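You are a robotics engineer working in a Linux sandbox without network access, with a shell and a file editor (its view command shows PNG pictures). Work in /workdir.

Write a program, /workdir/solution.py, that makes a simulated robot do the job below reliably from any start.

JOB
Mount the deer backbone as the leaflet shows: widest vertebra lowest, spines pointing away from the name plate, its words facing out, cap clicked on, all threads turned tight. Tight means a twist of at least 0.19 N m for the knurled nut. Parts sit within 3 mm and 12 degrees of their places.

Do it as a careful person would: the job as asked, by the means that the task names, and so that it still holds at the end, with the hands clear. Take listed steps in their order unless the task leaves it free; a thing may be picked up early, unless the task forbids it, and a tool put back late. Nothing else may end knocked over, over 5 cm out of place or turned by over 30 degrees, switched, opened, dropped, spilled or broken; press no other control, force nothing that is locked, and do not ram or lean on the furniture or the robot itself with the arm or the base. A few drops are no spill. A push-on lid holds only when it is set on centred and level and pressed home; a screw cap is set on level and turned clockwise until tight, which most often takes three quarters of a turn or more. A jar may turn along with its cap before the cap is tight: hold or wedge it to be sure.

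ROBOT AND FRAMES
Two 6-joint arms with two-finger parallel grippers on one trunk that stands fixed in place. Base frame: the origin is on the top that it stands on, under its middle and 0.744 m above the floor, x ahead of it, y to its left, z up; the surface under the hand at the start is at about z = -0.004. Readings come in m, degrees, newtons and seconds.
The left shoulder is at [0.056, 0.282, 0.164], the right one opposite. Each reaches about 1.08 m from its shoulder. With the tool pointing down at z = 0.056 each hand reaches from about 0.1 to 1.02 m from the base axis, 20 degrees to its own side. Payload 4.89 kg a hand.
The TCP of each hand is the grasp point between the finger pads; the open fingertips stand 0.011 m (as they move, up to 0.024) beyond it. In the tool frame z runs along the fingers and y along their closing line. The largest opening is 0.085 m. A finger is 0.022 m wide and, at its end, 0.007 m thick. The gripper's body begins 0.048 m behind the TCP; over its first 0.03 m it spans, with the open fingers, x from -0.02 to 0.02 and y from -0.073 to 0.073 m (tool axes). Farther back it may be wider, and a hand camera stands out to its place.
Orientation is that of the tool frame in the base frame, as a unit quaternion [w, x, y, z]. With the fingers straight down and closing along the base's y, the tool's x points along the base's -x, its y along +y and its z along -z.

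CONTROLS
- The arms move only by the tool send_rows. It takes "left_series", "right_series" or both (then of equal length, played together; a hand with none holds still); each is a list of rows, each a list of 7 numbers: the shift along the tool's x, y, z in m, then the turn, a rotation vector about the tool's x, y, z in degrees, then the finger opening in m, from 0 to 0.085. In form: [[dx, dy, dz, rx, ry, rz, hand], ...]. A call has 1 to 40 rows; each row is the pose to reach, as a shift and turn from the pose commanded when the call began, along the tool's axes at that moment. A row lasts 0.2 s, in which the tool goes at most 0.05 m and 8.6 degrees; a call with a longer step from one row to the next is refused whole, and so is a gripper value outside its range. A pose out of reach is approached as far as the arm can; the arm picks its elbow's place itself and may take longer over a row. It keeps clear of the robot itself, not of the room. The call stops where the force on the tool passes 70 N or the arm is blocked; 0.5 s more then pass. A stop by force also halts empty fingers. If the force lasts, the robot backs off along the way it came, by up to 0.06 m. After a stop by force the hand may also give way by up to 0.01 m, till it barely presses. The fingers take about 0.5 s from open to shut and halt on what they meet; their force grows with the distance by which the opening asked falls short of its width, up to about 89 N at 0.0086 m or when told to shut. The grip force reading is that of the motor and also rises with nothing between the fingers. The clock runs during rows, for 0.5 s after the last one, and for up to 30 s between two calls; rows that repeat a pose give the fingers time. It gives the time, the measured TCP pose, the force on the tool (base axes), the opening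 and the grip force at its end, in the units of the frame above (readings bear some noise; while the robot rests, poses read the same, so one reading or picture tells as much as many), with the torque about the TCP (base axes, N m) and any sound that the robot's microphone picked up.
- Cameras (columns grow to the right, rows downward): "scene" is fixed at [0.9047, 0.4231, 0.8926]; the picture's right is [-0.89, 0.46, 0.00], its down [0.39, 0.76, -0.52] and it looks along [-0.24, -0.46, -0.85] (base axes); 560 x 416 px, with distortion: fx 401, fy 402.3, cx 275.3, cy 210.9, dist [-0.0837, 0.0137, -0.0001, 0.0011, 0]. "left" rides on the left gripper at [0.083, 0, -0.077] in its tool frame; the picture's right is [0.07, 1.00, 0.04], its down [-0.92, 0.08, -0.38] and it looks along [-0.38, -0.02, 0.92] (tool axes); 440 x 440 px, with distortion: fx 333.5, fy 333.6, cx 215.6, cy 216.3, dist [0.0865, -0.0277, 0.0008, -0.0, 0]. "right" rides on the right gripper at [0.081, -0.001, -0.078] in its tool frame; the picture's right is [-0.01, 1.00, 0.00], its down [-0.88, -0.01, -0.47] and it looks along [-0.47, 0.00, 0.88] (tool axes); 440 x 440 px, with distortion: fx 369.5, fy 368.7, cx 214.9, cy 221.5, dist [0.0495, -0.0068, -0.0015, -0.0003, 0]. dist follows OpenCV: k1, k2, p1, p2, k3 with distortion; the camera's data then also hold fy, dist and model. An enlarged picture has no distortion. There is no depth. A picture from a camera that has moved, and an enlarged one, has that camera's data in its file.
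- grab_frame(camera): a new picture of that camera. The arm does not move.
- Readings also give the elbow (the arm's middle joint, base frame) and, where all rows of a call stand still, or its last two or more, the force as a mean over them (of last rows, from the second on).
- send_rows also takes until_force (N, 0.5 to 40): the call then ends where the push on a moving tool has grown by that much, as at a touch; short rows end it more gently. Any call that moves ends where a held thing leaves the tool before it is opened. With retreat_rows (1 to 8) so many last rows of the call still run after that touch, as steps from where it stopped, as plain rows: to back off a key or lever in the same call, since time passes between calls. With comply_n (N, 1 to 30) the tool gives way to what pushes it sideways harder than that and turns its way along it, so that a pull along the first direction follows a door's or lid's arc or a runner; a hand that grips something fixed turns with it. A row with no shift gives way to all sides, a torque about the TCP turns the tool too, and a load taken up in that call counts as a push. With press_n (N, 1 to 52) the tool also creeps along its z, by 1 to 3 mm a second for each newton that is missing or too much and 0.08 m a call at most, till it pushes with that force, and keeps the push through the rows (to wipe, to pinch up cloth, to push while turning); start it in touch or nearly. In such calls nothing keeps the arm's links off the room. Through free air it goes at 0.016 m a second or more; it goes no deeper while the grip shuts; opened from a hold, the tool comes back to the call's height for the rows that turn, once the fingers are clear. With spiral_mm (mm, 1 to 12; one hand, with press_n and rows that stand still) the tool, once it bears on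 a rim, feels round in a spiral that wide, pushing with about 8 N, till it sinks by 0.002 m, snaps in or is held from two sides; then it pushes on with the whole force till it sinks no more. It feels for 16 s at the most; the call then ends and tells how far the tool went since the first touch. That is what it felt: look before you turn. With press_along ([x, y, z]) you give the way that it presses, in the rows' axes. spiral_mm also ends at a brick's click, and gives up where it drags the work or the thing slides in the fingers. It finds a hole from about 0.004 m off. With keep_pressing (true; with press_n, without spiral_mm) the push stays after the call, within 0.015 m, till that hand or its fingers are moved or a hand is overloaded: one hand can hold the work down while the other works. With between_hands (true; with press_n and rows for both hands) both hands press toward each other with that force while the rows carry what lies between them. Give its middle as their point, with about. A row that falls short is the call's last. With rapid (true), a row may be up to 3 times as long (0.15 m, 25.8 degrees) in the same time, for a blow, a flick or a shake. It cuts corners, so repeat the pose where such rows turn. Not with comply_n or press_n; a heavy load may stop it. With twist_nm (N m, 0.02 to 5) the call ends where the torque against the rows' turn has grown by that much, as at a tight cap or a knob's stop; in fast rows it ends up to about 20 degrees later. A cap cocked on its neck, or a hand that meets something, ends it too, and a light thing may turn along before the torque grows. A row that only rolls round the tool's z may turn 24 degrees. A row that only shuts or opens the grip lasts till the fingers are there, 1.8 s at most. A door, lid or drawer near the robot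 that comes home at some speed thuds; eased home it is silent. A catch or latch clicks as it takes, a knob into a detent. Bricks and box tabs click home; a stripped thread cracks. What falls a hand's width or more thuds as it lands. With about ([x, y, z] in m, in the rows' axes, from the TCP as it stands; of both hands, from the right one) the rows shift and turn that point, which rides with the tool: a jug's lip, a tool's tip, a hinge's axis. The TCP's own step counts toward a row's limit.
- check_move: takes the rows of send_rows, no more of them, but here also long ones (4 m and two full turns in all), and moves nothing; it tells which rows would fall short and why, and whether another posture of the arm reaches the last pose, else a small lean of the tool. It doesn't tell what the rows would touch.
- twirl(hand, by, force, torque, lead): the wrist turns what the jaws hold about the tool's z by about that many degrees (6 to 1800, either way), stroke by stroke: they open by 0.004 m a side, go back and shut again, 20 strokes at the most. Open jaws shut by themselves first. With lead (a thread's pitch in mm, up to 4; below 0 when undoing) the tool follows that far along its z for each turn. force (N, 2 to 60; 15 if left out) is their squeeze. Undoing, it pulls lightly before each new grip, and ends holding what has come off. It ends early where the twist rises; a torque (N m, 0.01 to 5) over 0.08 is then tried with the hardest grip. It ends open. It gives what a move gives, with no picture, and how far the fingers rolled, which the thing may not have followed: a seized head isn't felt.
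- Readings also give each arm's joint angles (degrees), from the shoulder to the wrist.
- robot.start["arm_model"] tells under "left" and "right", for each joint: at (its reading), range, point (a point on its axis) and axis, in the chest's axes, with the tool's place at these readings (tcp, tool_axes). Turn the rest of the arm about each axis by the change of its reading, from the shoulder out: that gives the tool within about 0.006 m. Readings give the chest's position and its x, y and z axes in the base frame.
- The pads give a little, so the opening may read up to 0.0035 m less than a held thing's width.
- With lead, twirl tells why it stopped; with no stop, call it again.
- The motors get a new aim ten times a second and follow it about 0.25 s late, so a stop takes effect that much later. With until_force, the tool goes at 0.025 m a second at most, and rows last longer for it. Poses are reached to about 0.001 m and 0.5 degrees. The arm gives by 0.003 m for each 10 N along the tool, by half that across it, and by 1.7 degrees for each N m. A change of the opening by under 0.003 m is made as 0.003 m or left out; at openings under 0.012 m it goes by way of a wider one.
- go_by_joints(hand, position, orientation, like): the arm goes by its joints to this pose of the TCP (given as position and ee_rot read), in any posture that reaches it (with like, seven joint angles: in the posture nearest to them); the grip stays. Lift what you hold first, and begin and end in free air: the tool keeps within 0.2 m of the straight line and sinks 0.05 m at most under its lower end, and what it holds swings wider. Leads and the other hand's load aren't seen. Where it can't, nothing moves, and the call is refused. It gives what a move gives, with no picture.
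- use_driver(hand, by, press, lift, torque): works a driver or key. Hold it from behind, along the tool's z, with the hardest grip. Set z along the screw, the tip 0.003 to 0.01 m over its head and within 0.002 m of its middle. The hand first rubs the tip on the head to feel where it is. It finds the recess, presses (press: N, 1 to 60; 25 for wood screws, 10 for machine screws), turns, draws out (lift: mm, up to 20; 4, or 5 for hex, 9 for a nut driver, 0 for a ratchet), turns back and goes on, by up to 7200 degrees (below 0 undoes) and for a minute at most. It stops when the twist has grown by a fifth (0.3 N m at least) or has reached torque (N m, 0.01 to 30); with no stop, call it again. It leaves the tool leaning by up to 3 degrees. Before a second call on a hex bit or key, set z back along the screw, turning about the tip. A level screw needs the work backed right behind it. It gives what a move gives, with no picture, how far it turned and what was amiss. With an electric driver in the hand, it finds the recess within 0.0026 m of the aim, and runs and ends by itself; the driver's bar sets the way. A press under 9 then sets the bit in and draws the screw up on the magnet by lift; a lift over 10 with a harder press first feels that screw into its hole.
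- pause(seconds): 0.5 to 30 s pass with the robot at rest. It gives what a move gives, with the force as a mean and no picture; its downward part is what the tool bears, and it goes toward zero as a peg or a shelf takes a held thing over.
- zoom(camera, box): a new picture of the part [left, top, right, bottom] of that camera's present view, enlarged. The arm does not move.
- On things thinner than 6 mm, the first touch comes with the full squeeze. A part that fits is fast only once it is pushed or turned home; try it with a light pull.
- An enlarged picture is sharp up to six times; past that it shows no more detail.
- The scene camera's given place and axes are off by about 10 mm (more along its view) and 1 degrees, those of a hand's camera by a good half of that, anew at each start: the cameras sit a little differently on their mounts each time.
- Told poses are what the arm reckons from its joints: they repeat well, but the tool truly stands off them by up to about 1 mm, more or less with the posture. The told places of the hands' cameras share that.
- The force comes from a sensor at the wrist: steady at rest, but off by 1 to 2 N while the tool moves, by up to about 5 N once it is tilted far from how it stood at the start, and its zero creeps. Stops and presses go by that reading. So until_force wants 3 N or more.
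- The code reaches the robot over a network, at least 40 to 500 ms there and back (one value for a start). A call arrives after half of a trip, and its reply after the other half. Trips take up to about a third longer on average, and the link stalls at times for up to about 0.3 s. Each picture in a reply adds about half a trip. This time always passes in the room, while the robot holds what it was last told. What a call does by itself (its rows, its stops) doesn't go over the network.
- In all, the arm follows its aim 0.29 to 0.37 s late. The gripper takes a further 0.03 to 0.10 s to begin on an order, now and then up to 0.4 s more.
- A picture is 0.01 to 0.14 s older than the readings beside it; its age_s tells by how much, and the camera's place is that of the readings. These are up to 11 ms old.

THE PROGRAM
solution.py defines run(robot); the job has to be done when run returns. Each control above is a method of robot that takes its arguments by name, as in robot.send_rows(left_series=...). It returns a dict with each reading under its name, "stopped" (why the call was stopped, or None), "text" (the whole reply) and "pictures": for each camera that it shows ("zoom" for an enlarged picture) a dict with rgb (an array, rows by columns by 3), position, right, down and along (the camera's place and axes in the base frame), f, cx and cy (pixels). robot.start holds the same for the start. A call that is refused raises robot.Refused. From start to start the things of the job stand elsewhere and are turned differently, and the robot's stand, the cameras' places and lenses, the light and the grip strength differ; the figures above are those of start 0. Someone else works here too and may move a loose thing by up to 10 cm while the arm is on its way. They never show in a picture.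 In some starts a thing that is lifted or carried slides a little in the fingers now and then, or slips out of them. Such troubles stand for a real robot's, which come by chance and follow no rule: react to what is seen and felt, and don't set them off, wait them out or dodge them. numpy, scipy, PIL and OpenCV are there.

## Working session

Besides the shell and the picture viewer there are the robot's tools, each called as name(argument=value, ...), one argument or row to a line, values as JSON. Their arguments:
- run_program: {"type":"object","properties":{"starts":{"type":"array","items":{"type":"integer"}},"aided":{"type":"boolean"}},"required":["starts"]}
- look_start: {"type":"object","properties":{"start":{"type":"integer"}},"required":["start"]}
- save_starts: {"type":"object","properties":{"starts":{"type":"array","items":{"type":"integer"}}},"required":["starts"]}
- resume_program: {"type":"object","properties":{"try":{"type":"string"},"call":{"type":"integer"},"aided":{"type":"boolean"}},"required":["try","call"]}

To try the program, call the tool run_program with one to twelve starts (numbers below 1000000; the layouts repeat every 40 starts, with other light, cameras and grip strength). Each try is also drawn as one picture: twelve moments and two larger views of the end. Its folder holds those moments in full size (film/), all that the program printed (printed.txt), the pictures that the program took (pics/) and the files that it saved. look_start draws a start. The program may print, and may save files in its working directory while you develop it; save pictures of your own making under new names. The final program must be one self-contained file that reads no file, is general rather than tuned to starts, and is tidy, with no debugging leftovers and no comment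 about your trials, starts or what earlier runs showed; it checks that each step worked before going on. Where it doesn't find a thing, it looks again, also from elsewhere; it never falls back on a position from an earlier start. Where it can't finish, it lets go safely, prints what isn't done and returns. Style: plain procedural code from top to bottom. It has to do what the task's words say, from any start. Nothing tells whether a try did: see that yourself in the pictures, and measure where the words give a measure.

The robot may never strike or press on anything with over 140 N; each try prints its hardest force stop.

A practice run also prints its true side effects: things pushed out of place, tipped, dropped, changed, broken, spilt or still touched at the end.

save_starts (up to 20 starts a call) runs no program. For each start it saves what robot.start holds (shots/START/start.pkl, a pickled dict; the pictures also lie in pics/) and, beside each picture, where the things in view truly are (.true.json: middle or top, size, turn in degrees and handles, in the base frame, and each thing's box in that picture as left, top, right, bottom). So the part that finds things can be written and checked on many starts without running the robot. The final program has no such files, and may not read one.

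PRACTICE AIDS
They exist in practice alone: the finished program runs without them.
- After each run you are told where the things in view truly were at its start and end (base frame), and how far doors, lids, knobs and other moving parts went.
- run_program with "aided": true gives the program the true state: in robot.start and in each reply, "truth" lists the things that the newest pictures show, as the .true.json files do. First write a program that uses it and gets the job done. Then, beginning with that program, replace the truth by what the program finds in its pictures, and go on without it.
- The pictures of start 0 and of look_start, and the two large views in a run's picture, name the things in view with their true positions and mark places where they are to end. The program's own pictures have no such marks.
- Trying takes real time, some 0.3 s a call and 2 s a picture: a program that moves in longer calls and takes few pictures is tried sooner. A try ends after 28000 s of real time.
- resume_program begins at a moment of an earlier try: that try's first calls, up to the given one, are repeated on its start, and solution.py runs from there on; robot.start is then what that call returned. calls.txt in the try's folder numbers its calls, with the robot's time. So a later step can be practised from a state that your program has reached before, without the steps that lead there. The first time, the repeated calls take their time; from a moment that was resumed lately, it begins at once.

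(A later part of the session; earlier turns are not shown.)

```bash
cd /workdir; cat src/a_base.py src/b_things.py src/c_arm.py
```

```text
import functools
import itertools

import cv2
import numpy as np
from numpy.lib.stride_tricks import sliding_window_view
from scipy import ndimage
from scipy.spatial import ConvexHull
from scipy.spatial.distance import cdist
from scipy.spatial.transform import Rotation

HANDS = ('left', 'right')
OTHER = {'left': 'right', 'right': 'left'}
SIDE = {'left': 1.0, 'right': -1.0}
EX, EY, EZ = np.eye(3)
MM = 0.001

# What the program has learnt so far: the robot's readings and calibration, and the things by name.
state = {}
things = {}


class Trouble(Exception):
    """A step did not work out."""


# ---------------------------------------------------------------- geometry

def frame(rotation=np.eye(3), position=(0, 0, 0)):
    pose = np.eye(4)
    pose[:3, :3], pose[:3, 3] = rotation, position
    return pose


def shift(x=0.0, y=0.0, z=0.0):
    return frame(position=(x, y, z))


def turn(axis, degrees):
    return frame(cv2.Rodrigues(np.asarray(axis, float) * np.radians(degrees))[0])


def inverse(pose):
    return frame(pose[:3, :3].T, -pose[:3, :3].T @ pose[:3, 3])


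def carry(pose, points):
    return np.asarray(points) @ pose[:3, :3].T + pose[:3, 3]


def unit(vector):
    return vector / np.maximum(np.linalg.norm(vector, axis=-1, keepdims=True), 1e-12)


def cross(a, b):
    return np.array([a[1] * b[2] - a[2] * b[1], a[2] * b[0] - a[0] * b[2], a[0] * b[1] - a[1] * b[0]])


def wrap(degrees):
    return (degrees + 180) % 360 - 180


def heading(vector):
    return np.degrees(np.arctan2(vector[1], vector[0]))


def lean(axis):
    """Degrees between a direction and straight up."""
    return np.degrees(np.arccos(np.clip(axis[2], -1, 1)))


def turn_vector(pose):
    return Rotation.from_matrix(pose[:3, :3]).as_rotvec(degrees=True)


def apart(a, b):
    """Distance in m and angle in degrees between two poses."""
    return np.linalg.norm(a[:3, 3] - b[:3, 3]), np.linalg.norm(turn_vector(inverse(a) @ b))


def upright(position, yaw=0.0):
    return shift(*position) @ turn(EZ, yaw)


def hand_down(position, azimuth, tilt=0.0):
    """Fingers down, camera on the side of the azimuth. A positive tilt swings the camera up over the fingers."""
    return upright(position, azimuth) @ turn(EX, 180) @ turn(EY, tilt)


def line(a, b, step):
    a, b = np.array(a, float), np.array(b, float)
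    return np.linspace(a, b, max(2, int(np.ceil(np.linalg.norm(b - a) / step)) + 1))


def balls(points, radius):
    """A cloud: points, each with a radius."""
    return np.c_[points, np.full(len(points), radius)]


def cloud_distance(a, b):
    return (cdist(a[:, :3], b[:, :3]) - a[:, 3:] - b[:, 3]).min()


# ---------------------------------------------------------------- the things' shapes
# A shape is made of convex solids and of marks: loops on or just under a face, such as the rim of a bore.
# Sizes are nominal, in mm; the kit's true scale is measured on the stand. A part's frame lies at the lower end of
# its bore, z along the bore. Assembled, all frames share the stand's axes: spines along +y, slot and words toward -y.

BOARD_THICKNESS = 9 * MM
COLLAR_TOP, ROD_TOP = 30.5 * MM, 251.2 * MM
SLOT_Y, SLOT_TOP, SLOT_FLOOR = -42.3 * MM, 29.2 * MM, 21.5 * MM
NUT_THREAD = 6 * MM  # the last of the nut's way, which it has to be turned
CAP_LOOSE = 7 * MM  # how far the cap goes on before it has to be pressed
TIGHT = 0.28  # N m; 0.19 is asked for


def ring(radius, z, count=32):
    angles = np.arange(count) * 2 * np.pi / count
    return np.c_[radius * np.cos(angles), radius * np.sin(angles), np.full(count, z)]


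def rectangle(width, depth, z, y=0):
    return np.array([[i * width / 2, y + j * depth / 2, z] for i, j in ((-1, -1), (1, -1), (1, 1), (-1, 1))])


def block(width, depth, bottom, top, y=0):
    return np.vstack([rectangle(width, depth, bottom, y), rectangle(width, depth, top, y)])


def lathe(*profile):
    return np.vstack([ring(radius, z) for radius, z in profile])


def ball(centre, radii):
    return np.vstack([ring(np.cos(rise), np.sin(rise), 10) for rise in np.radians([-72, -36, 0, 36, 72])]) * radii + centre


def post(x, y, z, radius, half_height):
    """An upright spindle. The hull of two of them is a blade."""
    return np.vstack([ring(radius * girth, z + half_height * rise, 6)
                      for girth, rise in ((0.4, -1), (1, -0.6), (1, 0.6), (0.4, 1))]) + [x, y, 0]


def stand_shape():
    slate, collar, shoulder, top = 20.16, 30.50, 221.31, 251.19
    slot_y, slot_top, rod, tip, lip = -42.30, 29.24, 5.90, 2.51, 2.08
    solids = [block(147, 107.87, 0, slate), block(70.71, 13.61, slate, slot_top, slot_y),
              lathe((19.7, slate), (19.7, 24.69), (13.27, collar)),
              np.vstack([block(rod, rod, collar, shoulder), rectangle(3, 3, 223.11)]),
              lathe((tip, 220), (tip, top - 1), (tip - 0.5, top - 0.3), (1.2, top))]
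    width, depth = 59.80, 3.41
    marks = [(rectangle(width + lip, depth + lip, slot_top, slot_y), EZ, 0), (rectangle(width, depth, slot_top - 1.01, slot_y), EZ, 1.5)]
    return solids, marks


def disc_shape():
    radius, height, bore, rim = 12.31, 5.90, 4.55, 5.59
    marks = [(ring(rim, height), EZ, 0), (ring(bore, height - 1), EZ, 1), (ring(rim, 0), -EZ, 0), (ring(bore, 1), -EZ, 1)]
    return [lathe((radius, 0), (radius, height))], marks


def nut_shape():
    radius, face, boss, height, bore, rim = 13.79, 12.88, 3.71, 13.63, 2.77, 3.05
    wheel = lathe((face, boss), (radius, boss + 1), (radius, height - 1), (face, height))
    marks = [(ring(rim, height), EZ, 0), (ring(bore, height - 0.5), EZ, 1), (ring(rim, 0), -EZ, 0)]
    return [wheel, lathe((8.5, 0), (8.5, boss))], marks


def cap_shape():
    return [lathe((6.63, 0), (7.30, 5), (7.31, 9), (6.73, 13), (4.01, 17), (0.5, 18.73))], []


def plate_shape():
    label = rectangle(55.17, 20.75, -1.5, 19.43)[:, [0, 2, 1]]
    return [block(58.43, 2.96, 0, 31.4)], [(label, -EY, 0)]


def holder_shape():
    return [block(70.7, 13.6, 0, 9)], []


def bone_shape(rank):
    height, reach, length = 29.42 - 0.98 * rank, 60.91 - 7.36 * rank, 39.07 + 0.97 * rank
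    radius, face, waist, level = 13.51, 12.82, 9.21, height / 2
    body = [lathe((face, 0), (radius, 1.5), (radius, 3), (waist, 8)), lathe((waist, 2), (waist, height - 2)),
            lathe((waist, height - 8), (radius, height - 3), (radius, height - 1.5), (face, height))]
    elbow = post(0.57 * reach + 4.31, -0.43, level - 0.22, 1.77, 4.81)
    corner, fork = post(8.54, 17.43, level + 0.11, 2.87, 7.55), post(0, 25.20, level + 0.92, 2.47, 6.85)
    half = [np.vstack([post(10, 4.86, level - 0.22, 3.12, 1.43), elbow]),
            np.vstack([elbow, post(reach, -7.81, level + 2.60, 1.45, 5.97)]),
            np.vstack([post(9.53, 8, level + 0.56, 1.87, 7.63), corner]), np.vstack([corner, fork]),
            ball([12.25, 21.05, level + 7.48], [3.94, 3.44, 3.54]), ball([6.53, 24.50, level - 7.31], [2.90, 2.51, 4.12])]
    spine = np.vstack([post(0, 25, level + 0.45, 2.07, 7.25), post(0, length, level + 0.80, 2.22, 7.58)])
    marks = [(rectangle(side, side, z), normal, depth) for side, depth in ((9.84, 0), (6.17, 1.5))
             for z, normal in ((height - depth, EZ), (depth, -EZ))]
    return body + half + [solid * [-1, 1, 1] for solid in half] + [spine], marks


def leaflet_shape():
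    return [np.vstack([rectangle(420.00, 1, 1), rectangle(420.00, 1, 263.00, 150.00)])], []


def board_shape():
    return [block(823.5, 303.7, -0.1, 0)], []


def pedestal_shape():
    return [lathe((7, -8), (7, 0))], []


# For each kind: its shape, how closely that follows the real thing, and the spacing of its obstacle points.
KINDS = {'stand': (stand_shape, 0.6 * MM, 8 * MM), 'bone': (bone_shape, 0.7 * MM, 5 * MM),
         'disc': (disc_shape, 0.4 * MM, 5 * MM), 'nut': (nut_shape, 0.5 * MM, 5 * MM),
         'cap': (cap_shape, 0.4 * MM, 4 * MM), 'plate': (plate_shape, 0.5 * MM, 6 * MM),
         'holder': (holder_shape, 0.6 * MM, 7 * MM), 'pedestal': (pedestal_shape, 0.6 * MM, 7 * MM),
         'leaflet': (leaflet_shape, 5 * MM, 20 * MM), 'board': (board_shape, 3 * MM, 50 * MM)}


def surface_points(triangles, spacing):
    points = [triangles.reshape(-1, 3)]
    for a, b, c in triangles[np.ptp(triangles, axis=1).max(1) > spacing]:
        points += [line(a, point, spacing / 2) for point in line(b, c, spacing / 2)]
    points = np.vstack(points)
    return points[np.unique(np.floor(points / spacing), axis=0, return_index=True)[1]]


@functools.cache
def shape(kind, *rank):
    """A shape's corners, the planes of its faces, its edges with their two faces each, and its marks."""
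    builder, grain, spacing = KINDS[kind]
    solids, marks = builder(*rank)
    planes, firsts, edges, sides, triangles = [], [], [], [], []
    for solid in solids:
        hull = ConvexHull(solid * MM)
        firsts.append(len(planes))
        for face, (corners, neighbours) in enumerate(zip(hull.simplices, hull.neighbors)):
            for corner, neighbour in enumerate(neighbours):
                if face < neighbour and hull.equations[face, :3] @ hull.equations[neighbour, :3] < 0.99999:
                    edges.append(hull.points[np.delete(corners, corner)])
                    sides.append((len(planes) + face, len(planes) + neighbour))
        planes.extend(hull.equations)
        triangles.extend(hull.points[hull.simplices])
    planes, sides, corners = np.array(planes), np.array(sides), np.vstack(solids) * MM
    low, high = corners.min(0), corners.max(0)
    bend = (planes[sides[:, 0], :3] * planes[sides[:, 1], :3]).sum(1)
    return {'solids': [solid * MM for solid in solids], 'planes': planes, 'firsts': firsts, 'edges': np.array(edges), 'sides': sides,
            'creases': (bend < 0.8) & (kind != 'bone'), 'size': high - low, 'middle': (low + high) / 2, 'grain': grain,
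            'marks': [(np.stack([loop, np.roll(loop, 1, 0)], 1) * MM, normal, depth * MM) for loop, normal, depth in marks],
            'cloud': surface_points(np.array(triangles), spacing)}


def shape_of(thing):
    return shape('bone', thing['rank']) if thing['kind'] == 'bone' else shape(thing['kind'])


def scale_of(thing):
    return 1.0 if thing['kind'] == 'leaflet' else state['scale']


def size(thing):
    return shape_of(thing)['size'] * scale_of(thing)


def middle(thing):
    """The middle of a thing's bounding box, in its own frame."""
    return shape_of(thing)['middle'] * scale_of(thing)


def centre(thing, pose=None):
    return carry(thing['pose'] if pose is None else pose, middle(thing))


def cloud_of(thing, pose):
    return balls(carry(pose, shape_of(thing)['cloud'] * scale_of(thing)), 0.0)


def placed(*but):
    """The things whose places are known, but for the board and those named."""
    return [thing for name, thing in things.items() if thing['pose'] is not None and name not in ('board', *but)]


def beyond_board(points):
    """How far outside the board's outline the points lie; below zero within it."""
    board = things['board']
    return (np.abs(carry(inverse(board['pose']), points)[..., :2]) - size(board)[:2] / 2).max(-1)


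def ground(points, margin=0.0):
    """The height of the board or, beside it, of the table under the points."""
    return state['board_z'] - BOARD_THICKNESS * (beyond_board(points) > margin)


# ---------------------------------------------------------------- the arms' shape

UPPER_ARM, FOREARM, WRIST_LINK, WRIST_OFFSET, TOOL_LENGTH = 0.425, 0.392, 0.1, 0.134, 0.242
LINK_RADII = np.array([0.062, 0.056, 0.056, 0.046, 0.046, 0.046, 0.043])
ROLL_LIMIT = 171.0
WIDE_OPEN = 0.085
GIVE = 0.5 * MM  # per newton
WAITING_PLACES = list(itertools.product((0, 25, -20, 50, -45, 75), (0.5, 0.22)))  # swing and height


def fingertip(gap):
    """How far the fingertips stand beyond the TCP at this opening."""
    return np.sqrt(0.057 ** 2 - (gap / 2 - 0.006) ** 2) - 0.033


def wrist_axes(hand, position, pointing):
    """The arm's outward direction, its pitch axis and the direction of its last link."""
    reach = position - TOOL_LENGTH * pointing - state['shoulder'][hand]
    swing = np.arctan2(reach[1], reach[0]) + SIDE[hand] * np.arcsin(min(1, WRIST_OFFSET / np.hypot(*reach[:2])))
    outward = np.array([np.cos(swing), np.sin(swing), 0])
    pitch = np.array([-outward[1], outward[0], 0])
    return outward, pitch, unit(cross(pointing, pitch))


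def wrist_roll(hand, pose):
    link = wrist_axes(hand, pose[:3, 3], pose[:3, 2])[2]
    return np.degrees(np.arctan2(link @ pose[:3, 1], -link @ pose[:3, 0]))


def rolled_pose(hand, position, pointing, roll):
    link = wrist_axes(hand, position, pointing)[2]
    return frame(np.column_stack([-link, cross(link, pointing), pointing]), position) @ turn(EZ, roll)


def arm_links(hand, pose, strict=True):
    """The ends of the arm's links at this tool pose; None where the posture is out of reach or awkward."""
    position, pointing = pose[:3, 3], pose[:3, 2]
    outward, pitch, link = wrist_axes(hand, position, pointing)
    base, inward = state['shoulder'][hand], -SIDE[hand] * pitch
    wrist = position - TOOL_LENGTH * pointing
    knuckle = wrist - WRIST_LINK * link
    out, up = (knuckle - base) @ outward, knuckle[2] - base[2]
    span = np.hypot(out, up)
    rise = np.arctan2(up, out) + np.arccos(min(1, (UPPER_ARM ** 2 + span ** 2 - FOREARM ** 2) / (2 * UPPER_ARM * span)))
    elbow = base + UPPER_ARM * (np.cos(rise) * outward + np.sin(rise) * EZ)
    forearm_end = knuckle - WRIST_OFFSET * inward
    fore = forearm_end - elbow
    bend = wrap(heading((link @ outward, link[2])) - heading((fore @ outward, fore[2])))
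    if strict and (not 0.17 < span < 0.8 or abs(pointing @ pitch) > 0.93 or not -125 < bend < 165
                   or (wrist - base) @ outward < 0.2 or abs(wrist_roll(hand, pose)) > ROLL_LIMIT):
        return None
    return np.array([[base, base + 0.14 * inward], [base + 0.138 * inward, elbow + 0.138 * inward],
                     [elbow, elbow + 0.14 * inward], [elbow, forearm_end], [forearm_end, knuckle],
                     [knuckle - 0.02 * link, wrist], [wrist - 0.02 * pointing, position - 0.125 * pointing]])


def hand_boxes(gap):
    """The gripper as boxes in the tool frame: low corner and high corner."""
    tip, half = fingertip(gap), gap / 2
    finger = np.array([[[-0.011, half, tip - 0.02], [0.011, half + 0.0075, tip]],
                       [[-0.011, half, tip - 0.04], [0.011, half + 0.015, tip - 0.018]],
                       [[-0.02, half, tip - 0.07], [0.02, half + 0.034, tip - 0.035]],
                       [[-0.02, half, -0.085], [0.02, max(0.066, half + 0.032), tip - 0.055]]])
    mirrored = finger.copy()
    mirrored[:, :, 1] = -finger[:, ::-1, 1]
    body = [[[-0.02, -0.04, -0.09], [0.02, 0.04, -0.048]], [[-0.062, -0.03, -0.135], [0.04, 0.03, -0.078]],
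            [[0.04, -0.02, -0.125], [0.112, 0.02, -0.066]]]
    return np.concatenate([finger, mirrored, body])


def box_corners(boxes):
    return np.array([[box[i, 0], box[j, 1], box[k, 2]] for box in boxes for i in (0, 1) for j in (0, 1) for k in (0, 1)])


def box_distance(points, boxes):
    outside = np.maximum(np.maximum(boxes[:, None, 0] - points, points - boxes[:, None, 1]), 0)
    return np.sqrt((outside ** 2).sum(-1))


def link_distance(points, links):
    start, along = links[:, None, 0], links[:, None, 1] - links[:, None, 0]
    share = np.clip(((points - start) * along).sum(-1) / (along ** 2).sum(-1), 0, 1)
    return np.sqrt(((points - start - share[..., None] * along) ** 2).sum(-1))


def link_cloud(hand, pose):
    return np.vstack([balls(line(a, b, 0.02), radius) for (a, b), radius in zip(arm_links(hand, pose, False), LINK_RADII)])


def arm_cloud(hand, pose):
    return np.vstack([link_cloud(hand, pose), balls(carry(pose, box_corners(hand_boxes(WIDE_OPEN))), 0.012)])


def obstacles(*but):
    """A cloud of the things, but for those named, and of the robot's mast and the feet of its arms."""
    fixed = [balls(line([0, 0, 0], [0, 0, 0.06], 0.03), 0.056), balls(line([-0.005, 0, 0.1], [-0.165, 0, 0.8], 0.02), 0.025)]
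    for shoulder in state['shoulder'].values():
        foot = shoulder * [1, 1, 0]
        fixed += [balls(line(foot, shoulder, 0.03), 0.075), balls(foot + rectangle(0.13, 0.13, 0), 0.022)]
    return np.vstack(fixed + [cloud_of(thing, thing['pose']) for thing in placed(*but)])


def clearance(hand, pose, gap, cloud, load=None):
    """Free room round the fingers at this pose. The bulkier parts of the robot count as nearer than they are.

    The upper arm counts only where it all but touches a thing, since the leaflet may stand right before a shoulder.
    """
    links = arm_links(hand, pose)
    if links is None:
        return -1.0
    points, radii = cloud[:, :3], cloud[:, 3]
    high = points[:, 2] + radii > min(0.08, links[2:, :, 2].min() - 0.09)
    rooms = link_distance(points[high], links) - LINK_RADII[:, None] - radii[high] - 0.008
    graze = rooms[:2, (radii[high] == 0) | (points[high, 2] > 0.3)].min(initial=1)
    boxes = hand_boxes(gap)
    margins = np.array([0, 0, 0.002, 0.004] * 2 + [0.004] * 3)
    corners = carry(pose, box_corners(boxes[margins > 0]))
    room = min(rooms[2:].min(initial=1), graze if graze < 0 else 1,
               (link_distance(corners, links[:4]) - LINK_RADII[:4, None]).min() - 0.01,
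               corners[:, 2].min() - state['board_z'] - 0.005,
               (links[3:, :, 2] - LINK_RADII[3:, None]).min() - state['board_z'] - 0.02)
    if load is not None:
        boxes, margins = np.concatenate([boxes, [load]]), np.r_[margins, 0]
    local = carry(inverse(pose), points)
    near = (np.abs(local - [0.025, 0, -0.04]) - radii[:, None]).max(1) < 0.13
    return min(room, (box_distance(local[near], boxes) - margins[:, None] - radii[near]).min(initial=1))


# ---------------------------------------------------------------- moving

def call(name, **arguments):
    try:
        reply = getattr(state['robot'], name)(**arguments)
    except state['robot'].Refused as refusal:
        raise Trouble(f'the robot refused a call: {refusal}')
    state['read'].update({key: value for key, value in reply.items() if key.startswith(HANDS)})
    state['heard'] += str(reply.get('heard') or '')
    return reply


def tool(hand):
    w, x, y, z = state['read'][hand + '_ee_rot']
    return frame(Rotation.from_quat([x, y, z, w]).as_matrix(), state['read'][hand + '_position'])


def opening(hand):
    return state['read'][hand + '_finger_gap']


def force(hand):
    return np.array(state['read'][hand + '_wrist_force'])


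def between(hand, a, b, step=0.045, angle=7.5):
    """Poses from a to b: straight in position, and with the wrist never rolled past its limit."""
    rolls = wrist_roll(hand, a), wrist_roll(hand, b)
    count = int(np.ceil(max(apart(a, b)[0] / step, apart(a, b)[1] / angle, 1)))
    for _ in range(6):
        poses = [rolled_pose(hand, a[:3, 3] * (1 - s) + b[:3, 3] * s, unit(a[:3, 2] * (1 - s) + b[:3, 2] * s),
                             rolls[0] * (1 - s) + rolls[1] * s) for s in np.arange(count + 1) / count]
        cosine = min((np.sum(p[:3, :3] * q[:3, :3]) - 1) / 2 for p, q in zip(poses, poses[1:]))
        sharpest = np.degrees(np.arccos(np.clip(cosine, -1, 1)))
        if sharpest < angle + 0.8:
            return poses[1:]
        count = min(int(np.ceil(count * sharpest / angle)), 120)
    return None


def play(hand, poses, **options):
    """Send the tool through these poses, one row each. Ends at the first stop."""
    while True:
        back = inverse(state['aim'][hand])
        rows = []
        for pose in poses[:40]:
            rotation = turn_vector(back @ pose)
            if rows and np.linalg.norm(rotation) > 165:
                break
            rows.append([*map(float, (back @ pose)[:3, 3]), *map(float, rotation), float(state['gap'][hand])])
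        reply = call('send_rows', **{hand + '_series': rows}, **options)
        goal, poses = poses[len(rows) - 1], poses[len(rows):]
        miss, (distance, angle) = inverse(goal) @ tool(hand), apart(goal, tool(hand))
        state['aim'][hand] = tool(hand)
        if reply['stopped']:
            return reply
        if distance > 0.008 + GIVE * np.linalg.norm(force(hand)) or angle > 5:
            raise Trouble('the arm fell short of its goal')
        state['aim'][hand] = goal @ shift(*miss[:3, 3] / 2) @ turn(turn_vector(miss), 0.5)
        if not poses:
            return reply


def slide(hand, goal, step=0.045, **options):
    """Move straight to the goal, without a search for a free way."""
    poses = between(hand, state['aim'][hand], goal, step)
    if poses is None:
        raise Trouble('the wrist cannot follow a straight move')
    return play(hand, poses, **options)


def pinpoint(hand, goal, tolerance=0.8 * MM):
    """Move straight to the goal and make up for what the arm falls short of it."""
    slide(hand, goal, 0.008)
    for _ in range(5):
        miss = goal[:3, 3] - tool(hand)[:3, 3]
        if not tolerance < np.linalg.norm(miss[:2]) < 4 * MM:
            break
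        slide(hand, shift(*0.7 * miss[:2]) @ state['aim'][hand])


def exits(hand, pose, height):
    """Ways out of a pose, each a list of stations. One of them rises to the given height."""
    roll, foot = wrist_roll(hand, pose), state['shoulder'][hand][:2]

    def raised(z, reach=0.78, pointing=pose[:3, 2], start=pose):
        outward = start[:2, 3] - foot
        place = foot + unit(outward) * min(reach, np.linalg.norm(outward))
        return rolled_pose(hand, np.r_[place, max(z, start[2, 3])], pointing, roll)

    top, back = state['board_z'] + 0.33, pose @ shift(z=-0.08)
    drawn_in = raised(top + 0.08, 0.4, -EZ)
    return [[], [raised(height, 1)], [raised(top)], [raised(top + 0.08, 0.72)], [raised(top, pointing=-EZ)], [drawn_in],
            [raised(top), drawn_in], [back, raised(top, start=back)], [back, raised(top, pointing=-EZ, start=back)]]


def swept(hand, a, b):
    """Stations from a to b that lead the wrist round the shoulder instead of across it."""
    ends = [(carry(pose, -TOOL_LENGTH * EZ) - state['shoulder'][hand]) * [1, 1, 0] for pose in (a, b)]
    swing = heading(ends[1]) - heading(ends[0])
    if abs(swing) < 35:
        return [a, b]
    pointing = unit(a[:3, 2] + b[:3, 2])
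    wrist = carry(turn(EZ, swing / 2), unit(ends[0])) * np.linalg.norm(ends, axis=1).mean() + state['shoulder'][hand]
    position = np.r_[(wrist + TOOL_LENGTH * pointing)[:2], (a[2, 3] + b[2, 3]) / 2]
    midway = rolled_pose(hand, position, pointing, (wrist_roll(hand, a) + wrist_roll(hand, b)) / 2)
    return swept(hand, a, midway) + swept(hand, midway, b)[1:]


def free_ways(hand, goal, cloud):
    """Ways to the goal that keep clear of the cloud, the shortest first. Each is a list of poses."""
    start, load = state['aim'][hand], state['load'][hand]
    gap = max(state['gap'][hand], min(WIDE_OPEN, opening(hand)))
    ends = [clearance(hand, pose, gap, cloud, load) for pose in (start, goal)]

    def free(stations):
        for a, b in itertools.pairwise(stations):
            for pose in between(hand, a, b, 0.02, 8) or [None]:
                if pose is None or clearance(hand, pose, gap, cloud, load) < min(0.02, *(
                        room - 0.002 + (0.1 if room > -1 else 10) * np.linalg.norm(pose[:2, 3] - end[:2, 3])
                        for room, end in zip(ends, (start, goal)))):
                    return False
        return True

    outs, ins = ([[end] + way for way in exits(hand, end, height) if free([end] + way)]
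                 for end, height in ((start, goal[2, 3]), (goal, start[2, 3])))
    for out, way_in in sorted(itertools.product(outs, ins), key=lambda pair: sum(
            effort(hand, b, a) + 0.1 for a, b in itertools.pairwise(pair[0] + pair[1][::-1]))):
        crossing = swept(hand, out[-1], way_in[-1])
        if free(crossing):
            legs = [between(hand, a, b) for a, b in itertools.pairwise(out + crossing[1:-1] + way_in[::-1])]
            if all(legs):
                yield [pose for leg in legs for pose in leg]


def effort(hand, goal, start=None):
    """About how many rows it takes to get to the goal."""
    start = state['aim'][hand] if start is None else start
    distance, angle = apart(start, goal)
    return max(distance / 0.045, angle / 7.5, abs(wrist_roll(hand, goal) - wrist_roll(hand, start)) / 7.5)


def follow(hand, way):
    reply = play(hand, way + way[-1:])
    if reply['stopped']:
        raise Trouble(reply['stopped'])


def waiting_pose(hand, swing, height, roll=0.0):
    """The arm drawn in, swung out to its own side by so many degrees, with the hand this high over the shoulder."""
    offset = carry(turn(EZ, SIDE[hand] * swing), [0.3, -SIDE[hand] * WRIST_OFFSET, height])
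    return rolled_pose(hand, state['shoulder'][hand] + offset, -EZ, roll)


def waiting_places(hand, poses, cloud, least=0.03, roll=0.0):
    """Where this arm can wait, clear of the cloud, while the other takes these poses: the room left, and the pose."""
    coming = np.vstack([arm_cloud(OTHER[hand], pose) for pose in poses])
    for swing, height in WAITING_PLACES:
        place = waiting_pose(hand, swing, height, roll)
        room = cloud_distance(arm_cloud(hand, place), coming)
        if room > least and (own_room := clearance(hand, place, WIDE_OPEN, cloud)) > -4 * MM:
            yield min(room, 0.09 if own_room > 0 else least), place


def withdraw(hand, places):
    """Take the arm, past the other, to the first of these places that it can reach. Tells whether there was one."""
    for place in places:
        if effort(hand, place) < 0.5:
            return True
        for way in free_ways(hand, place, np.vstack([obstacles(), arm_cloud(OTHER[hand], tool(OTHER[hand]))])):
            follow(hand, way)
            return True
    return False


def make_way(hand, poses, cloud):
    """Take this arm to a waiting place that leaves the other room for these poses. Tells whether there was one."""
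    roll = np.clip(wrist_roll(hand, tool(hand)), -100, 100)
    places = list(waiting_places(hand, poses, cloud, roll=roll)) or list(waiting_places(hand, poses, cloud))
    return withdraw(hand, [place for _, place in sorted(places, key=lambda entry: 0.001 * effort(hand, entry[1]) - entry[0])])


def stand_back():
    """Take both arms up and away from everything, the lower one first."""
    for hand in sorted(HANDS, key=lambda hand: tool(hand)[2, 3]) * 2:
        cloud = np.vstack([arm_cloud(OTHER[hand], tool(OTHER[hand]))] + [cloud_of(thing, thing['pose']) for thing in placed()])
        places = [waiting_pose(hand, swing, height) for swing, height in WAITING_PLACES]
        rooms = [min(0.05, cloud_distance(arm_cloud(hand, place), cloud)) for place in places]
        withdraw(hand, [places[number] for number in np.argsort(np.negative(rooms), kind='stable') if rooms[number] > 0.015])
    state['clear'] = all(tool(hand)[2, 3] > state['board_z'] + 0.35 for hand in HANDS)


def go(hand, goal, onward, cloud, may_withdraw=True):
    """Move to the goal, with the other arm clear of the way, the onward poses and the cloud. Tells whether it could."""
    other = OTHER[hand]
    _, place = max(waiting_places(other, [goal, *onward], cloud), key=lambda entry: entry[0], default=(0, None))
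    if place is None:
        return False
    for way in itertools.islice(free_ways(hand, goal, obstacles()), 4):
        if make_way(other, [tool(hand), *way[::-2], *onward], cloud):
            follow(hand, way)
            return True
    return may_withdraw and make_way(hand, [tool(other), place], obstacles()) and go(hand, goal, onward, cloud, False)


def travel(hand, goals, room=0.001):
    """Go to the first of the goals that is free and can be reached. Tells whether there was one."""
    cloud = obstacles()
    free = (goal for goal in goals if clearance(hand, goal, state['gap'][hand], cloud, state['load'][hand]) > room)
    return any(go(hand, goal, [shift(z=-0.06) @ goal], cloud) for goal in itertools.islice(free, 5))


def travel_to(hand, goal):
    if not travel(hand, [goal]):
        raise Trouble('there is no free way for the arm')


def set_gap(hand, gap):
    state['gap'][hand] = float(np.clip(gap, 0, WIDE_OPEN))
    return play(hand, [state['aim'][hand]])


def roll_by(hand, degrees, **options):
    """Roll the tool about its own axis."""
    count, before = max(1, int(np.ceil(abs(degrees) / 24))), wrist_roll(hand, tool(hand))
    rows = [[0, 0, 0, 0, 0, float(degrees * min(k + 1, count) / count), state['gap'][hand]] for k in range(count + 2)]
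    reply = call('send_rows', **{hand + '_series': rows}, **options)
    state['aim'][hand] = state['aim'][hand] @ turn(EZ, wrist_roll(hand, tool(hand)) - before if reply['stopped'] else degrees)
    return reply
```

```bash
cd /workdir; cat src/d_look.py src/h_plan.py src/i_leaflet.py
```

```text
# ---------------------------------------------------------------- taking pictures

def told_camera(picture):
    axes = np.column_stack([picture['right'], picture['down'], picture['along']])
    return frame(Rotation.from_matrix(axes).as_matrix(), picture['position'])


def camera(view):
    return view['told'] @ state['correction'][view['hand']]


def camera_now(hand):
    return tool(hand) @ state['mount'][hand] @ state['correction'][hand]


def project(view, points, pose=None):
    local = carry(inverse(camera(view) if pose is None else pose), points)
    return view['centre'] + view['f'] * local[..., :2] / np.maximum(local[..., 2:], 1e-3)


def take(hand, point=None, radius=None):
    """An undistorted picture of a ball round the point, or of all that the hand's camera sees."""
    lens = state['lens'][hand]
    rows, columns = lens['rgb'].shape[:2]
    box = [0, 0, columns, rows]
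    if point is not None:
        local = carry(inverse(camera_now(hand)), point)
        ray = local[:2] / local[2]
        pixel = np.array([lens['cx'], lens['cy']]) + lens['f'] * ray * (1 + lens['dist'][0] * ray @ ray)
        half = np.clip(lens['f'] * radius / local[2], rows / 12, rows / 2)
        pixel = np.clip(pixel, half, [columns - half, rows - half])
        box = [int(round(value)) for value in (*(pixel - half), *(pixel + half))]
    picture = call('zoom', camera=hand, box=box)['pictures']['zoom']
    return develop({'hand': hand, 'rgb': np.asarray(picture['rgb'], np.uint8), 'f': picture['f'],
                    'told': told_camera(picture), 'centre': np.array([picture['cx'], picture['cy']]),
                    'tool': tool(hand), 'gap': opening(hand)})


def develop(view):
    """Add the picture's tones, with its colours stressed, and the mask of what the gripper leaves open."""
    rgb = view['rgb'].astype(np.float32)
    view['tones'] = 255 * (rgb / 255) ** 0.75 @ np.float32([[0.4, 1.0, 0.4], [0.5, -1.0, 0.4], [0.3, 0, -0.8]])
    mask = np.ones(rgb.shape[:2], np.uint8)
    for box in hand_boxes(min(view['gap'], WIDE_OPEN))[[0, 1, 2, 4, 5, 6]]:
        corners = project(view, carry(view['tool'], box_corners([box])))
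        cv2.fillConvexPoly(mask, cv2.convexHull(np.clip(corners, -9999, 9999).astype(np.int32)), 0)
    view['open'], view['cache'] = mask > 0, {}
    return view


def vivid(view):
    """The view with its colours stressed still more: the black cap may be just as dark as the green board."""
    if 'vivid' not in view['cache']:
        view['cache']['vivid'] = dict(view, tones=view['tones'] * np.float32([1, 5, 2]), cache={})
    return view['cache']['vivid']


def viewpoint(hand, point, distance, slant, azimuth, tilt):
    """The tool pose that puts the camera at this distance from the point, this many degrees off straight above it."""
    attitude = hand_down((0, 0, 0), azimuth, tilt)
    eye = point + carry(turn(EZ, azimuth) @ turn(EY, slant), distance * EZ)
    return shift(*(eye - (attitude @ state['mount'][hand] @ state['correction'][hand])[:3, 3])) @ attitude


def look(hand, point, radius, distance, slants=(0, 15, 30), azimuths=range(0, 360, 20)):
    """Bring the camera over the point and take a picture; None if the arm cannot get there."""
    for slant, tilt in itertools.product(slants, (22, 12)):
        poses = [viewpoint(hand, point, distance, slant, azimuth, tilt - slant) for azimuth in azimuths]
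        poses.sort(key=lambda pose: effort(hand, pose) + abs(wrist_roll(hand, pose)) / 90)
        if travel(hand, poses, 0.012):
            return take(hand, point if radius else None, radius)
    return None


# ---------------------------------------------------------------- choosing a hand and a grasp

def grasps(part):
    """The ways to hold a part, cheapest first. Each gives the tool's pose in the part's frame.

    A grasp is 'final' if the part can be mounted in it; the others only serve to set it down in a better place.
    """
    kind, (width, depth, height) = part['kind'], size(part)
    all_round = range(0, 360, 15)
    # Where the pads touch, the width there, azimuths, tilts, final tilts, and how far the fingertips go past in mm.
    families = {
        'bone': [(shift(*middle(part)), depth, (0, 180), (0, 25, -25, 45, -45), (0,), (height / 2 / MM - 3, 6)),
                 (shift(z=height - 2.5 * MM), 0.027 * state['scale'], (60, 90, 120, 240, 270, 300),
                  (0, 20, -20, 40, -40), (), (4, 1))],
        'disc': [(shift(z=height / 2), width, all_round, (0, 20, -20), (0,), (6, 3.5, 1.2))],
        'nut': [(shift(z=0.63 * height), width, all_round, (0, 18, -18, 36, -36, 50, -50), (0,), (5.5, 3.5, 2))],
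        'cap': [(shift(z=0.45 * height), width, range(0, 360, 30), (-90, -70, -55, -110, 90, 70, 110),
                 (-90, -70, -55), (5.5, 3.5, 2)),
                (shift(z=height / 2) @ turn(EX, -90), height, (0, 180), (0,), (), (5.5, 3.5))],
        'plate': [(shift(z=0.75 * height), width, (-90, 90), (-25, -32, -18, -40, 0, 15, -10, 25, 55), (-25, -32, -18, -40, 55), (7, 2))],
    }[kind]
    options = []
    for touch, span, azimuths, tilts, finals, bites in families:
        for azimuth, tilt, bite, aside, slack in itertools.product(azimuths, tilts, bites, (0, 4, -4, 7, -7), (13, 7)):
            pose = touch @ hand_down((0, 0, 0), azimuth, tilt) @ shift(aside * MM, 0, bite * MM - fingertip(span))
            cost = 0.3 * tilts.index(tilt) + 0.8 * bites.index(bite) + 0.25 * abs(aside) + 3 * (kind == 'bone' and abs(aside) > 5) + (slack < 10) + 2 * (not finals)
            options.append({'pose': pose, 'width': span, 'gap': span + slack * MM, 'cost': cost,
                            'final': tilt in finals and (kind != 'plate' or azimuth * tilt > 0)})
    return sorted(options, key=lambda grasp: grasp['cost'])


def floor_room(part, pose, grasp, margin=2.5 * MM):
    """How far the fingertips stay above the board or the table while they close on the part at this pose."""
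    points = cloud_of(part, pose)[:, :3]
    error = (points[:, 2] - ground(points, -MM)).min()
    tips = [line([-0.011, y, fingertip(gap)], [0.011, y, fingertip(gap)], 0.004)
            for gap in (grasp['gap'], grasp['width']) for side in (-1, 1) for y in side * (gap / 2 + np.array([0, 0.0075]))]
    tips = carry(pose @ grasp['pose'], np.vstack(tips))
    return (tips[:, 2] - ground(tips, margin)).min() - (error if abs(error) < 3.5 * MM else 0)


def above(pose, height):
    """A tool pose raised between its own fingers: upward, but not along the line on which they close."""
    return shift(*height * unit(EZ - pose[2, 1] * pose[:3, 1])) @ pose


def strain(hand, poses, gap, cloud):
    """How awkward these poses are for the arm; infinite where one is not possible. The leaflet could be moved."""
    room = min(clearance(hand, pose, gap, cloud) for pose in poses)
    roll = abs(wrist_roll(hand, poses[0]))
    if room < 1.5 * MM or roll > ROLL_LIMIT - 9:
        return np.inf
    if not any(waiting_places(OTHER[hand], poses, cloud_of(things['leaflet'], things['leaflet']['pose']), 0.045)):
        return np.inf
    reach = np.linalg.norm(poses[0][:2, 3] - state['shoulder'][hand][:2])
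    return (max(0, 5 - room / MM) / 2 + (roll / 160) ** 2 / 2 + 6 * max(0, reach - 0.65) + 0.3 * (hand not in state['stand_z'])
            + 3 * hinders(things['leaflet']['pose'], hand, poses))


def hinders(leaflet_pose, hand, poses):
    cloud = cloud_of(things['leaflet'], leaflet_pose)
    return any(-1 < clearance(hand, pose, 0.06, cloud) < 1.5 * MM for pose in poses)


def entry(part):
    """Where a part first meets the rod or the slot, in the stand's frame."""
    return shift(*state['scale'] * np.array([0, SLOT_Y, SLOT_TOP] if part['kind'] == 'plate' else [0, 0, ROD_TOP]))


def way_down(part, grasp_pose):
    """How far the hand can take a part down from its entry: to its seat, or till the rod nears the palm."""
    way = entry(part)[2, 3] - seat(part)[2, 3]
    if part['name'] not in STACK:
        return way
    overhang = max(0, fingertip(size(part)[1]) - grasp_pose[2, 3] + 1.5 * MM)
    return min(way - overhang - (NUT_THREAD + MM) * (part['kind'] == 'nut'), 0.043 + grasp_pose[2, 3])


def spying(part, pose):
    """From the tool's pose at the entry, a pose from which its camera sees both the part and its goal."""
    aside = {'plate': 0.0, 'cap': 0.0}.get(part['kind'], -0.028) * pose[:3, 0] * [1, 1, 0]
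    aside -= {'bone': 0.018, 'plate': 0.005}.get(part['kind'], 0) * things['stand']['pose'][:3, 1]
    return shift(*(aside + (0.022 if part['kind'] == 'plate' else 0.014) * EZ)) @ pose


def mounting_poses(part, grasp_pose, spin):
    pose = things['stand']['pose'] @ entry(part) @ turn(EZ, spin) @ grasp_pose
    return [shift(z=-way_down(part, grasp_pose)) @ pose, spying(part, pose)]


def picking_poses(pose, grasp):
    return [pose @ grasp['pose'], above(pose @ grasp['pose'], 0.06)]


def picking_cost(hand, part, pose, grasp, cloud):
    poses = picking_poses(pose, grasp)
    if lean(-poses[0][:3, 2]) > 65 or abs(poses[0][2, 1]) > 0.4 or floor_room(part, pose, grasp) < 1.4 * MM:
        return np.inf
    failures = sum(hand == earlier and apart(tried, grasp['pose'])[1] < 20 for earlier, tried in part['failed'])
    return grasp['cost'] + 1.5 * failures + strain(hand, poses, grasp['gap'], np.vstack([cloud, cloud_of(part, pose)]))


def mounting_plan(part, pose, endings):
    """The best way to take the part from this pose straight to the stand; None if there is none."""
    cloud, best = obstacles(part['name'], *part['movable']), None
    at_stand = obstacles(*PARTS, *part['movable'], 'stand') if part['name'] in STACK else cloud
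    for (number, grasp), hand in itertools.product(enumerate(grasps(part)), HANDS):
        limit = best['cost'] if best else 30
        cost = picking_cost(hand, part, pose, grasp, cloud) if grasp['final'] and grasp['cost'] < limit else np.inf
        if cost >= limit:
            continue
        if (number, hand) not in endings:
            endings[number, hand] = min((strain(hand, mounting_poses(part, grasp['pose'], spin), grasp['gap'], at_stand), spin)
                                        for spin in range(0, 360 if part['kind'] in ROUND else 1, 20))
        ending, spin = endings[number, hand]
        if cost + ending < limit:
            best = {'cost': cost + ending, 'hand': hand, 'grasp': grasp, 'spin': spin,
                    'poses': picking_poses(pose, grasp) + mounting_poses(part, grasp['pose'], spin)}
    return best


def free_rests(part, near):
    """Poses in which the part could lie on the board, in the roomiest places near a point."""
    board, cloud = things['board'], obstacles(part['name'])
    places = carry(board['pose'], [[x, y, 0] for x in np.arange(-0.32, 0.33, 0.04) for y in (-0.08, -0.04, 0, 0.04, 0.08)])
    room = (cdist(places[:, :2], cloud[:, :2]) - cloud[:, 3] - 0.3 * np.minimum(cloud[:, 2], 0.25)).min(1)
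    order = np.argsort(0.15 * np.linalg.norm(places - near, axis=1) - np.minimum(room, 0.1))
    rest = turn(EX, RESTS[part['kind']][0][0]) @ shift(*-middle(part))
    rest, chosen = shift(z=-cloud_of(part, rest)[:, 2].min()) @ rest, []
    for place in places[order][room[order] > max(size(part)) / 2 + 0.012]:
        if len(chosen) < 4 and all(np.linalg.norm(place - other) > 0.1 for other in chosen):
            chosen.append(place)
    return [[upright(place, yaw) @ rest for yaw in range(0, 360, 30)] for place in chosen]


def moving_plan(part, endings):
    """A way to set the part down where it can be taken better; None if there is none."""
    cloud = obstacles(part['name'], *part['movable'])
    picks = ((picking_cost(hand, part, part['pose'], grasp, cloud), hand, grasp) for grasp in grasps(part) for hand in HANDS)
    picks = sorted(itertools.islice((pick for pick in picks if pick[0] < 30), 40), key=lambda pick: pick[0])
    for rests in free_rests(part, centre(part)) if picks else []:
        best = None
        for rest in rests:
            onward = mounting_plan(part, rest, endings)
            for cost, hand, grasp in picks if onward else []:
                limit = best['cost'] if best else 60
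                cost += 4 + onward['cost']
                cost += picking_cost(hand, part, rest, grasp, cloud) - grasp['cost'] if cost < limit else 0
                if cost < limit:
                    best = {'cost': cost, 'hand': hand, 'grasp': grasp, 'rest': rest,
                            'poses': picking_poses(part['pose'], grasp) + picking_poses(rest, grasp)}
        if best:
            return best
    return None


def make_plan(part):
    """The best way to deal with the part; None if there is none."""
    endings = {}
    plans = [mounting_plan(part, part['pose'], endings)]
    if not plans[0] or plans[0]['cost'] > 12:
        plans.append(moving_plan(part, endings))
    return min(filter(None, plans), key=lambda plan: plan['cost'], default=None)


# ---------------------------------------------------------------- the leaflet, which may stand in an arm's way

def leaflet_path(goal):
    start = things['leaflet']['pose']
    swing, count = wrap(heading(goal[:3, 0]) - heading(start[:3, 0])), 2 + int(apart(start, goal)[0] / 0.025)
    return [upright(start[:3, 3] * (1 - s) + goal[:3, 3] * s, heading(start[:3, 0]) + swing * s) for s in np.linspace(0, 1, count)]


def leaflet_room(pose, cloud):
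    """How far the leaflet, with the foot plate behind it, keeps from the board and from everything else."""
    corners = rectangle(0.42, 0.193, 0, 0.0965)
    foot = carry(pose, np.vstack([line(a, b, 0.02) for a, b in zip(corners, np.roll(corners, 1, 0))]))
    rim = carry(pose, line([-0.21, 0.15, 0.263], [0.21, 0.15, 0.263], 0.02))
    return min(beyond_board(foot).min(), cloud_distance(balls(np.vstack([foot, rim]), 0.0), cloud))


def leaflet_grips(path):
    """Ways to take the leaflet along the path by its top edge: hand, grasp, the tool's poses and the room taken."""
    rest = obstacles('leaflet')
    scenes = [np.vstack([rest, cloud_of(things['leaflet'], pose)]) for pose in path]
    holds = sorted(itertools.product((0, 0.06, -0.06, 0.12, -0.12, 0.18, -0.18), (0, 20, 40, -20)),
                   key=lambda hold: abs(hold[0]) + abs(hold[1]) / 400)
    for room, (x, tilt), hand, azimuth in itertools.product((0.012, 0.004), holds, HANDS, (0, 180)):
        grasp = shift(x, 0.15, 0.263) @ turn(EX, -30) @ hand_down((0, 0, 0), azimuth, tilt) @ shift(z=0.004)
        poses = [pose @ grasp for pose in path] + [pose @ grasp @ shift(z=-0.05) for pose in (path[0], path[-1])]
        if all(clearance(hand, pose, 0.04, scene) > room for pose, scene in zip(poses, scenes + [scenes[0], scenes[-1]])):
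            if any(waiting_places(OTHER[hand], poses, np.vstack(scenes), 0.04)):
                yield hand, grasp, poses, np.vstack(scenes)


def measure_leaflet():
    """Look at the leaflet's two lower corners."""
    leaflet, views = things['leaflet'], []
    for x in (-0.15, 0.15):
        point, front = carry(leaflet['pose'], [x, 0.03, 0.05]), heading(-leaflet['pose'][:3, 1])
        for hand in sorted(HANDS, key=lambda hand: hand not in state['stand_z']):
            state['gap'][hand] = WIDE_OPEN
            view = look(hand, point, None, 0.55, (15, 30, 42), front + np.arange(-80, 81, 20))
            if view:
                views.append(view)
                break
    pose = find_leaflet(views, leaflet['pose']) if views else None
    if pose is None:
        raise Trouble('the leaflet is not where it was')
    leaflet['pose'] = pose


def move_leaflet(goal):
    """Slide the leaflet to the goal by its top edge."""
    leaflet = things['leaflet']
    path = leaflet_path(goal)
    for hand, grasp, poses, sweep in leaflet_grips(path):
        state['gap'][hand] = 0.04
        if go(hand, path[0] @ grasp @ shift(z=-0.05), poses, sweep):
            break
    else:
        raise Trouble('there is no free way to the leaflet')
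    try:
        if slide(hand, path[0] @ grasp, 0.005, until_force=4)['stopped']:
            raise Trouble('the fingers met something on their way to the leaflet')
        set_gap(hand, 0.0)
        way = [state['aim'][hand]] + [shift(z=3 * MM) @ pose @ grasp for pose in path] + [path[-1] @ grasp]
        play(hand, [pose for a, b in itertools.pairwise(way) for pose in between(hand, a, b, 0.013)])
        pose = tool(hand) @ inverse(grasp)
        leaflet['pose'] = upright([*pose[:2, 3], goal[2, 3]], heading(pose[:3, 0]))
    finally:
        set_gap(hand, 0.04)
        slide(hand, state['aim'][hand] @ shift(z=-0.05), 0.02)
        measure_leaflet()


def leaflet_refuge(plan):
    """A place behind the board where the leaflet is out of this plan's way and hinders the rest least; else None."""
    leaflet, board, cloud = things['leaflet'], things['board']['pose'], obstacles('leaflet')
    later = [mounting_plan(part, part['pose'], {}) for part in placed() if part['name'] in PARTS and not part['mounted']]
    yaw = heading(leaflet['home'][:3, 0])
    yaws = yaw, yaw + wrap(2 * (heading(board[:3, 0]) - yaw)) / 2
    least, options = min(0.01, leaflet_room(leaflet['pose'], cloud) - 2 * MM), []
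    for x, y, yaw in itertools.product(np.arange(-0.2, 0.29, 0.04), (-0.06, -0.04, -0.02, 0, 0.02), yaws):
        pose = upright(carry(upright(leaflet['home'][:3, 3], yaws[1]), [x, y, 0]), yaw)
        if (leaflet_room(pose, cloud) > 0.012 and not hinders(pose, plan['hand'], plan['poses'])
                and all(leaflet_room(step, cloud) > least for step in leaflet_path(pose))):
            nearby = [pose @ shift(*offset) for offset in ring(0.015, 0, 4)]
            hindrance = [np.mean([hinders(near, each['hand'], each['poses']) for near in nearby]) for each in [plan] + later if each]
            if hindrance[0] < 0.3:
                options.append((3 * hindrance[0] + sum(hindrance) + apart(pose, leaflet['pose'])[0], pose))
    for _, pose in sorted(options, key=lambda option: option[0])[:8]:
        if any(leaflet_grips(leaflet_path(pose))):
            return pose
    return None
```

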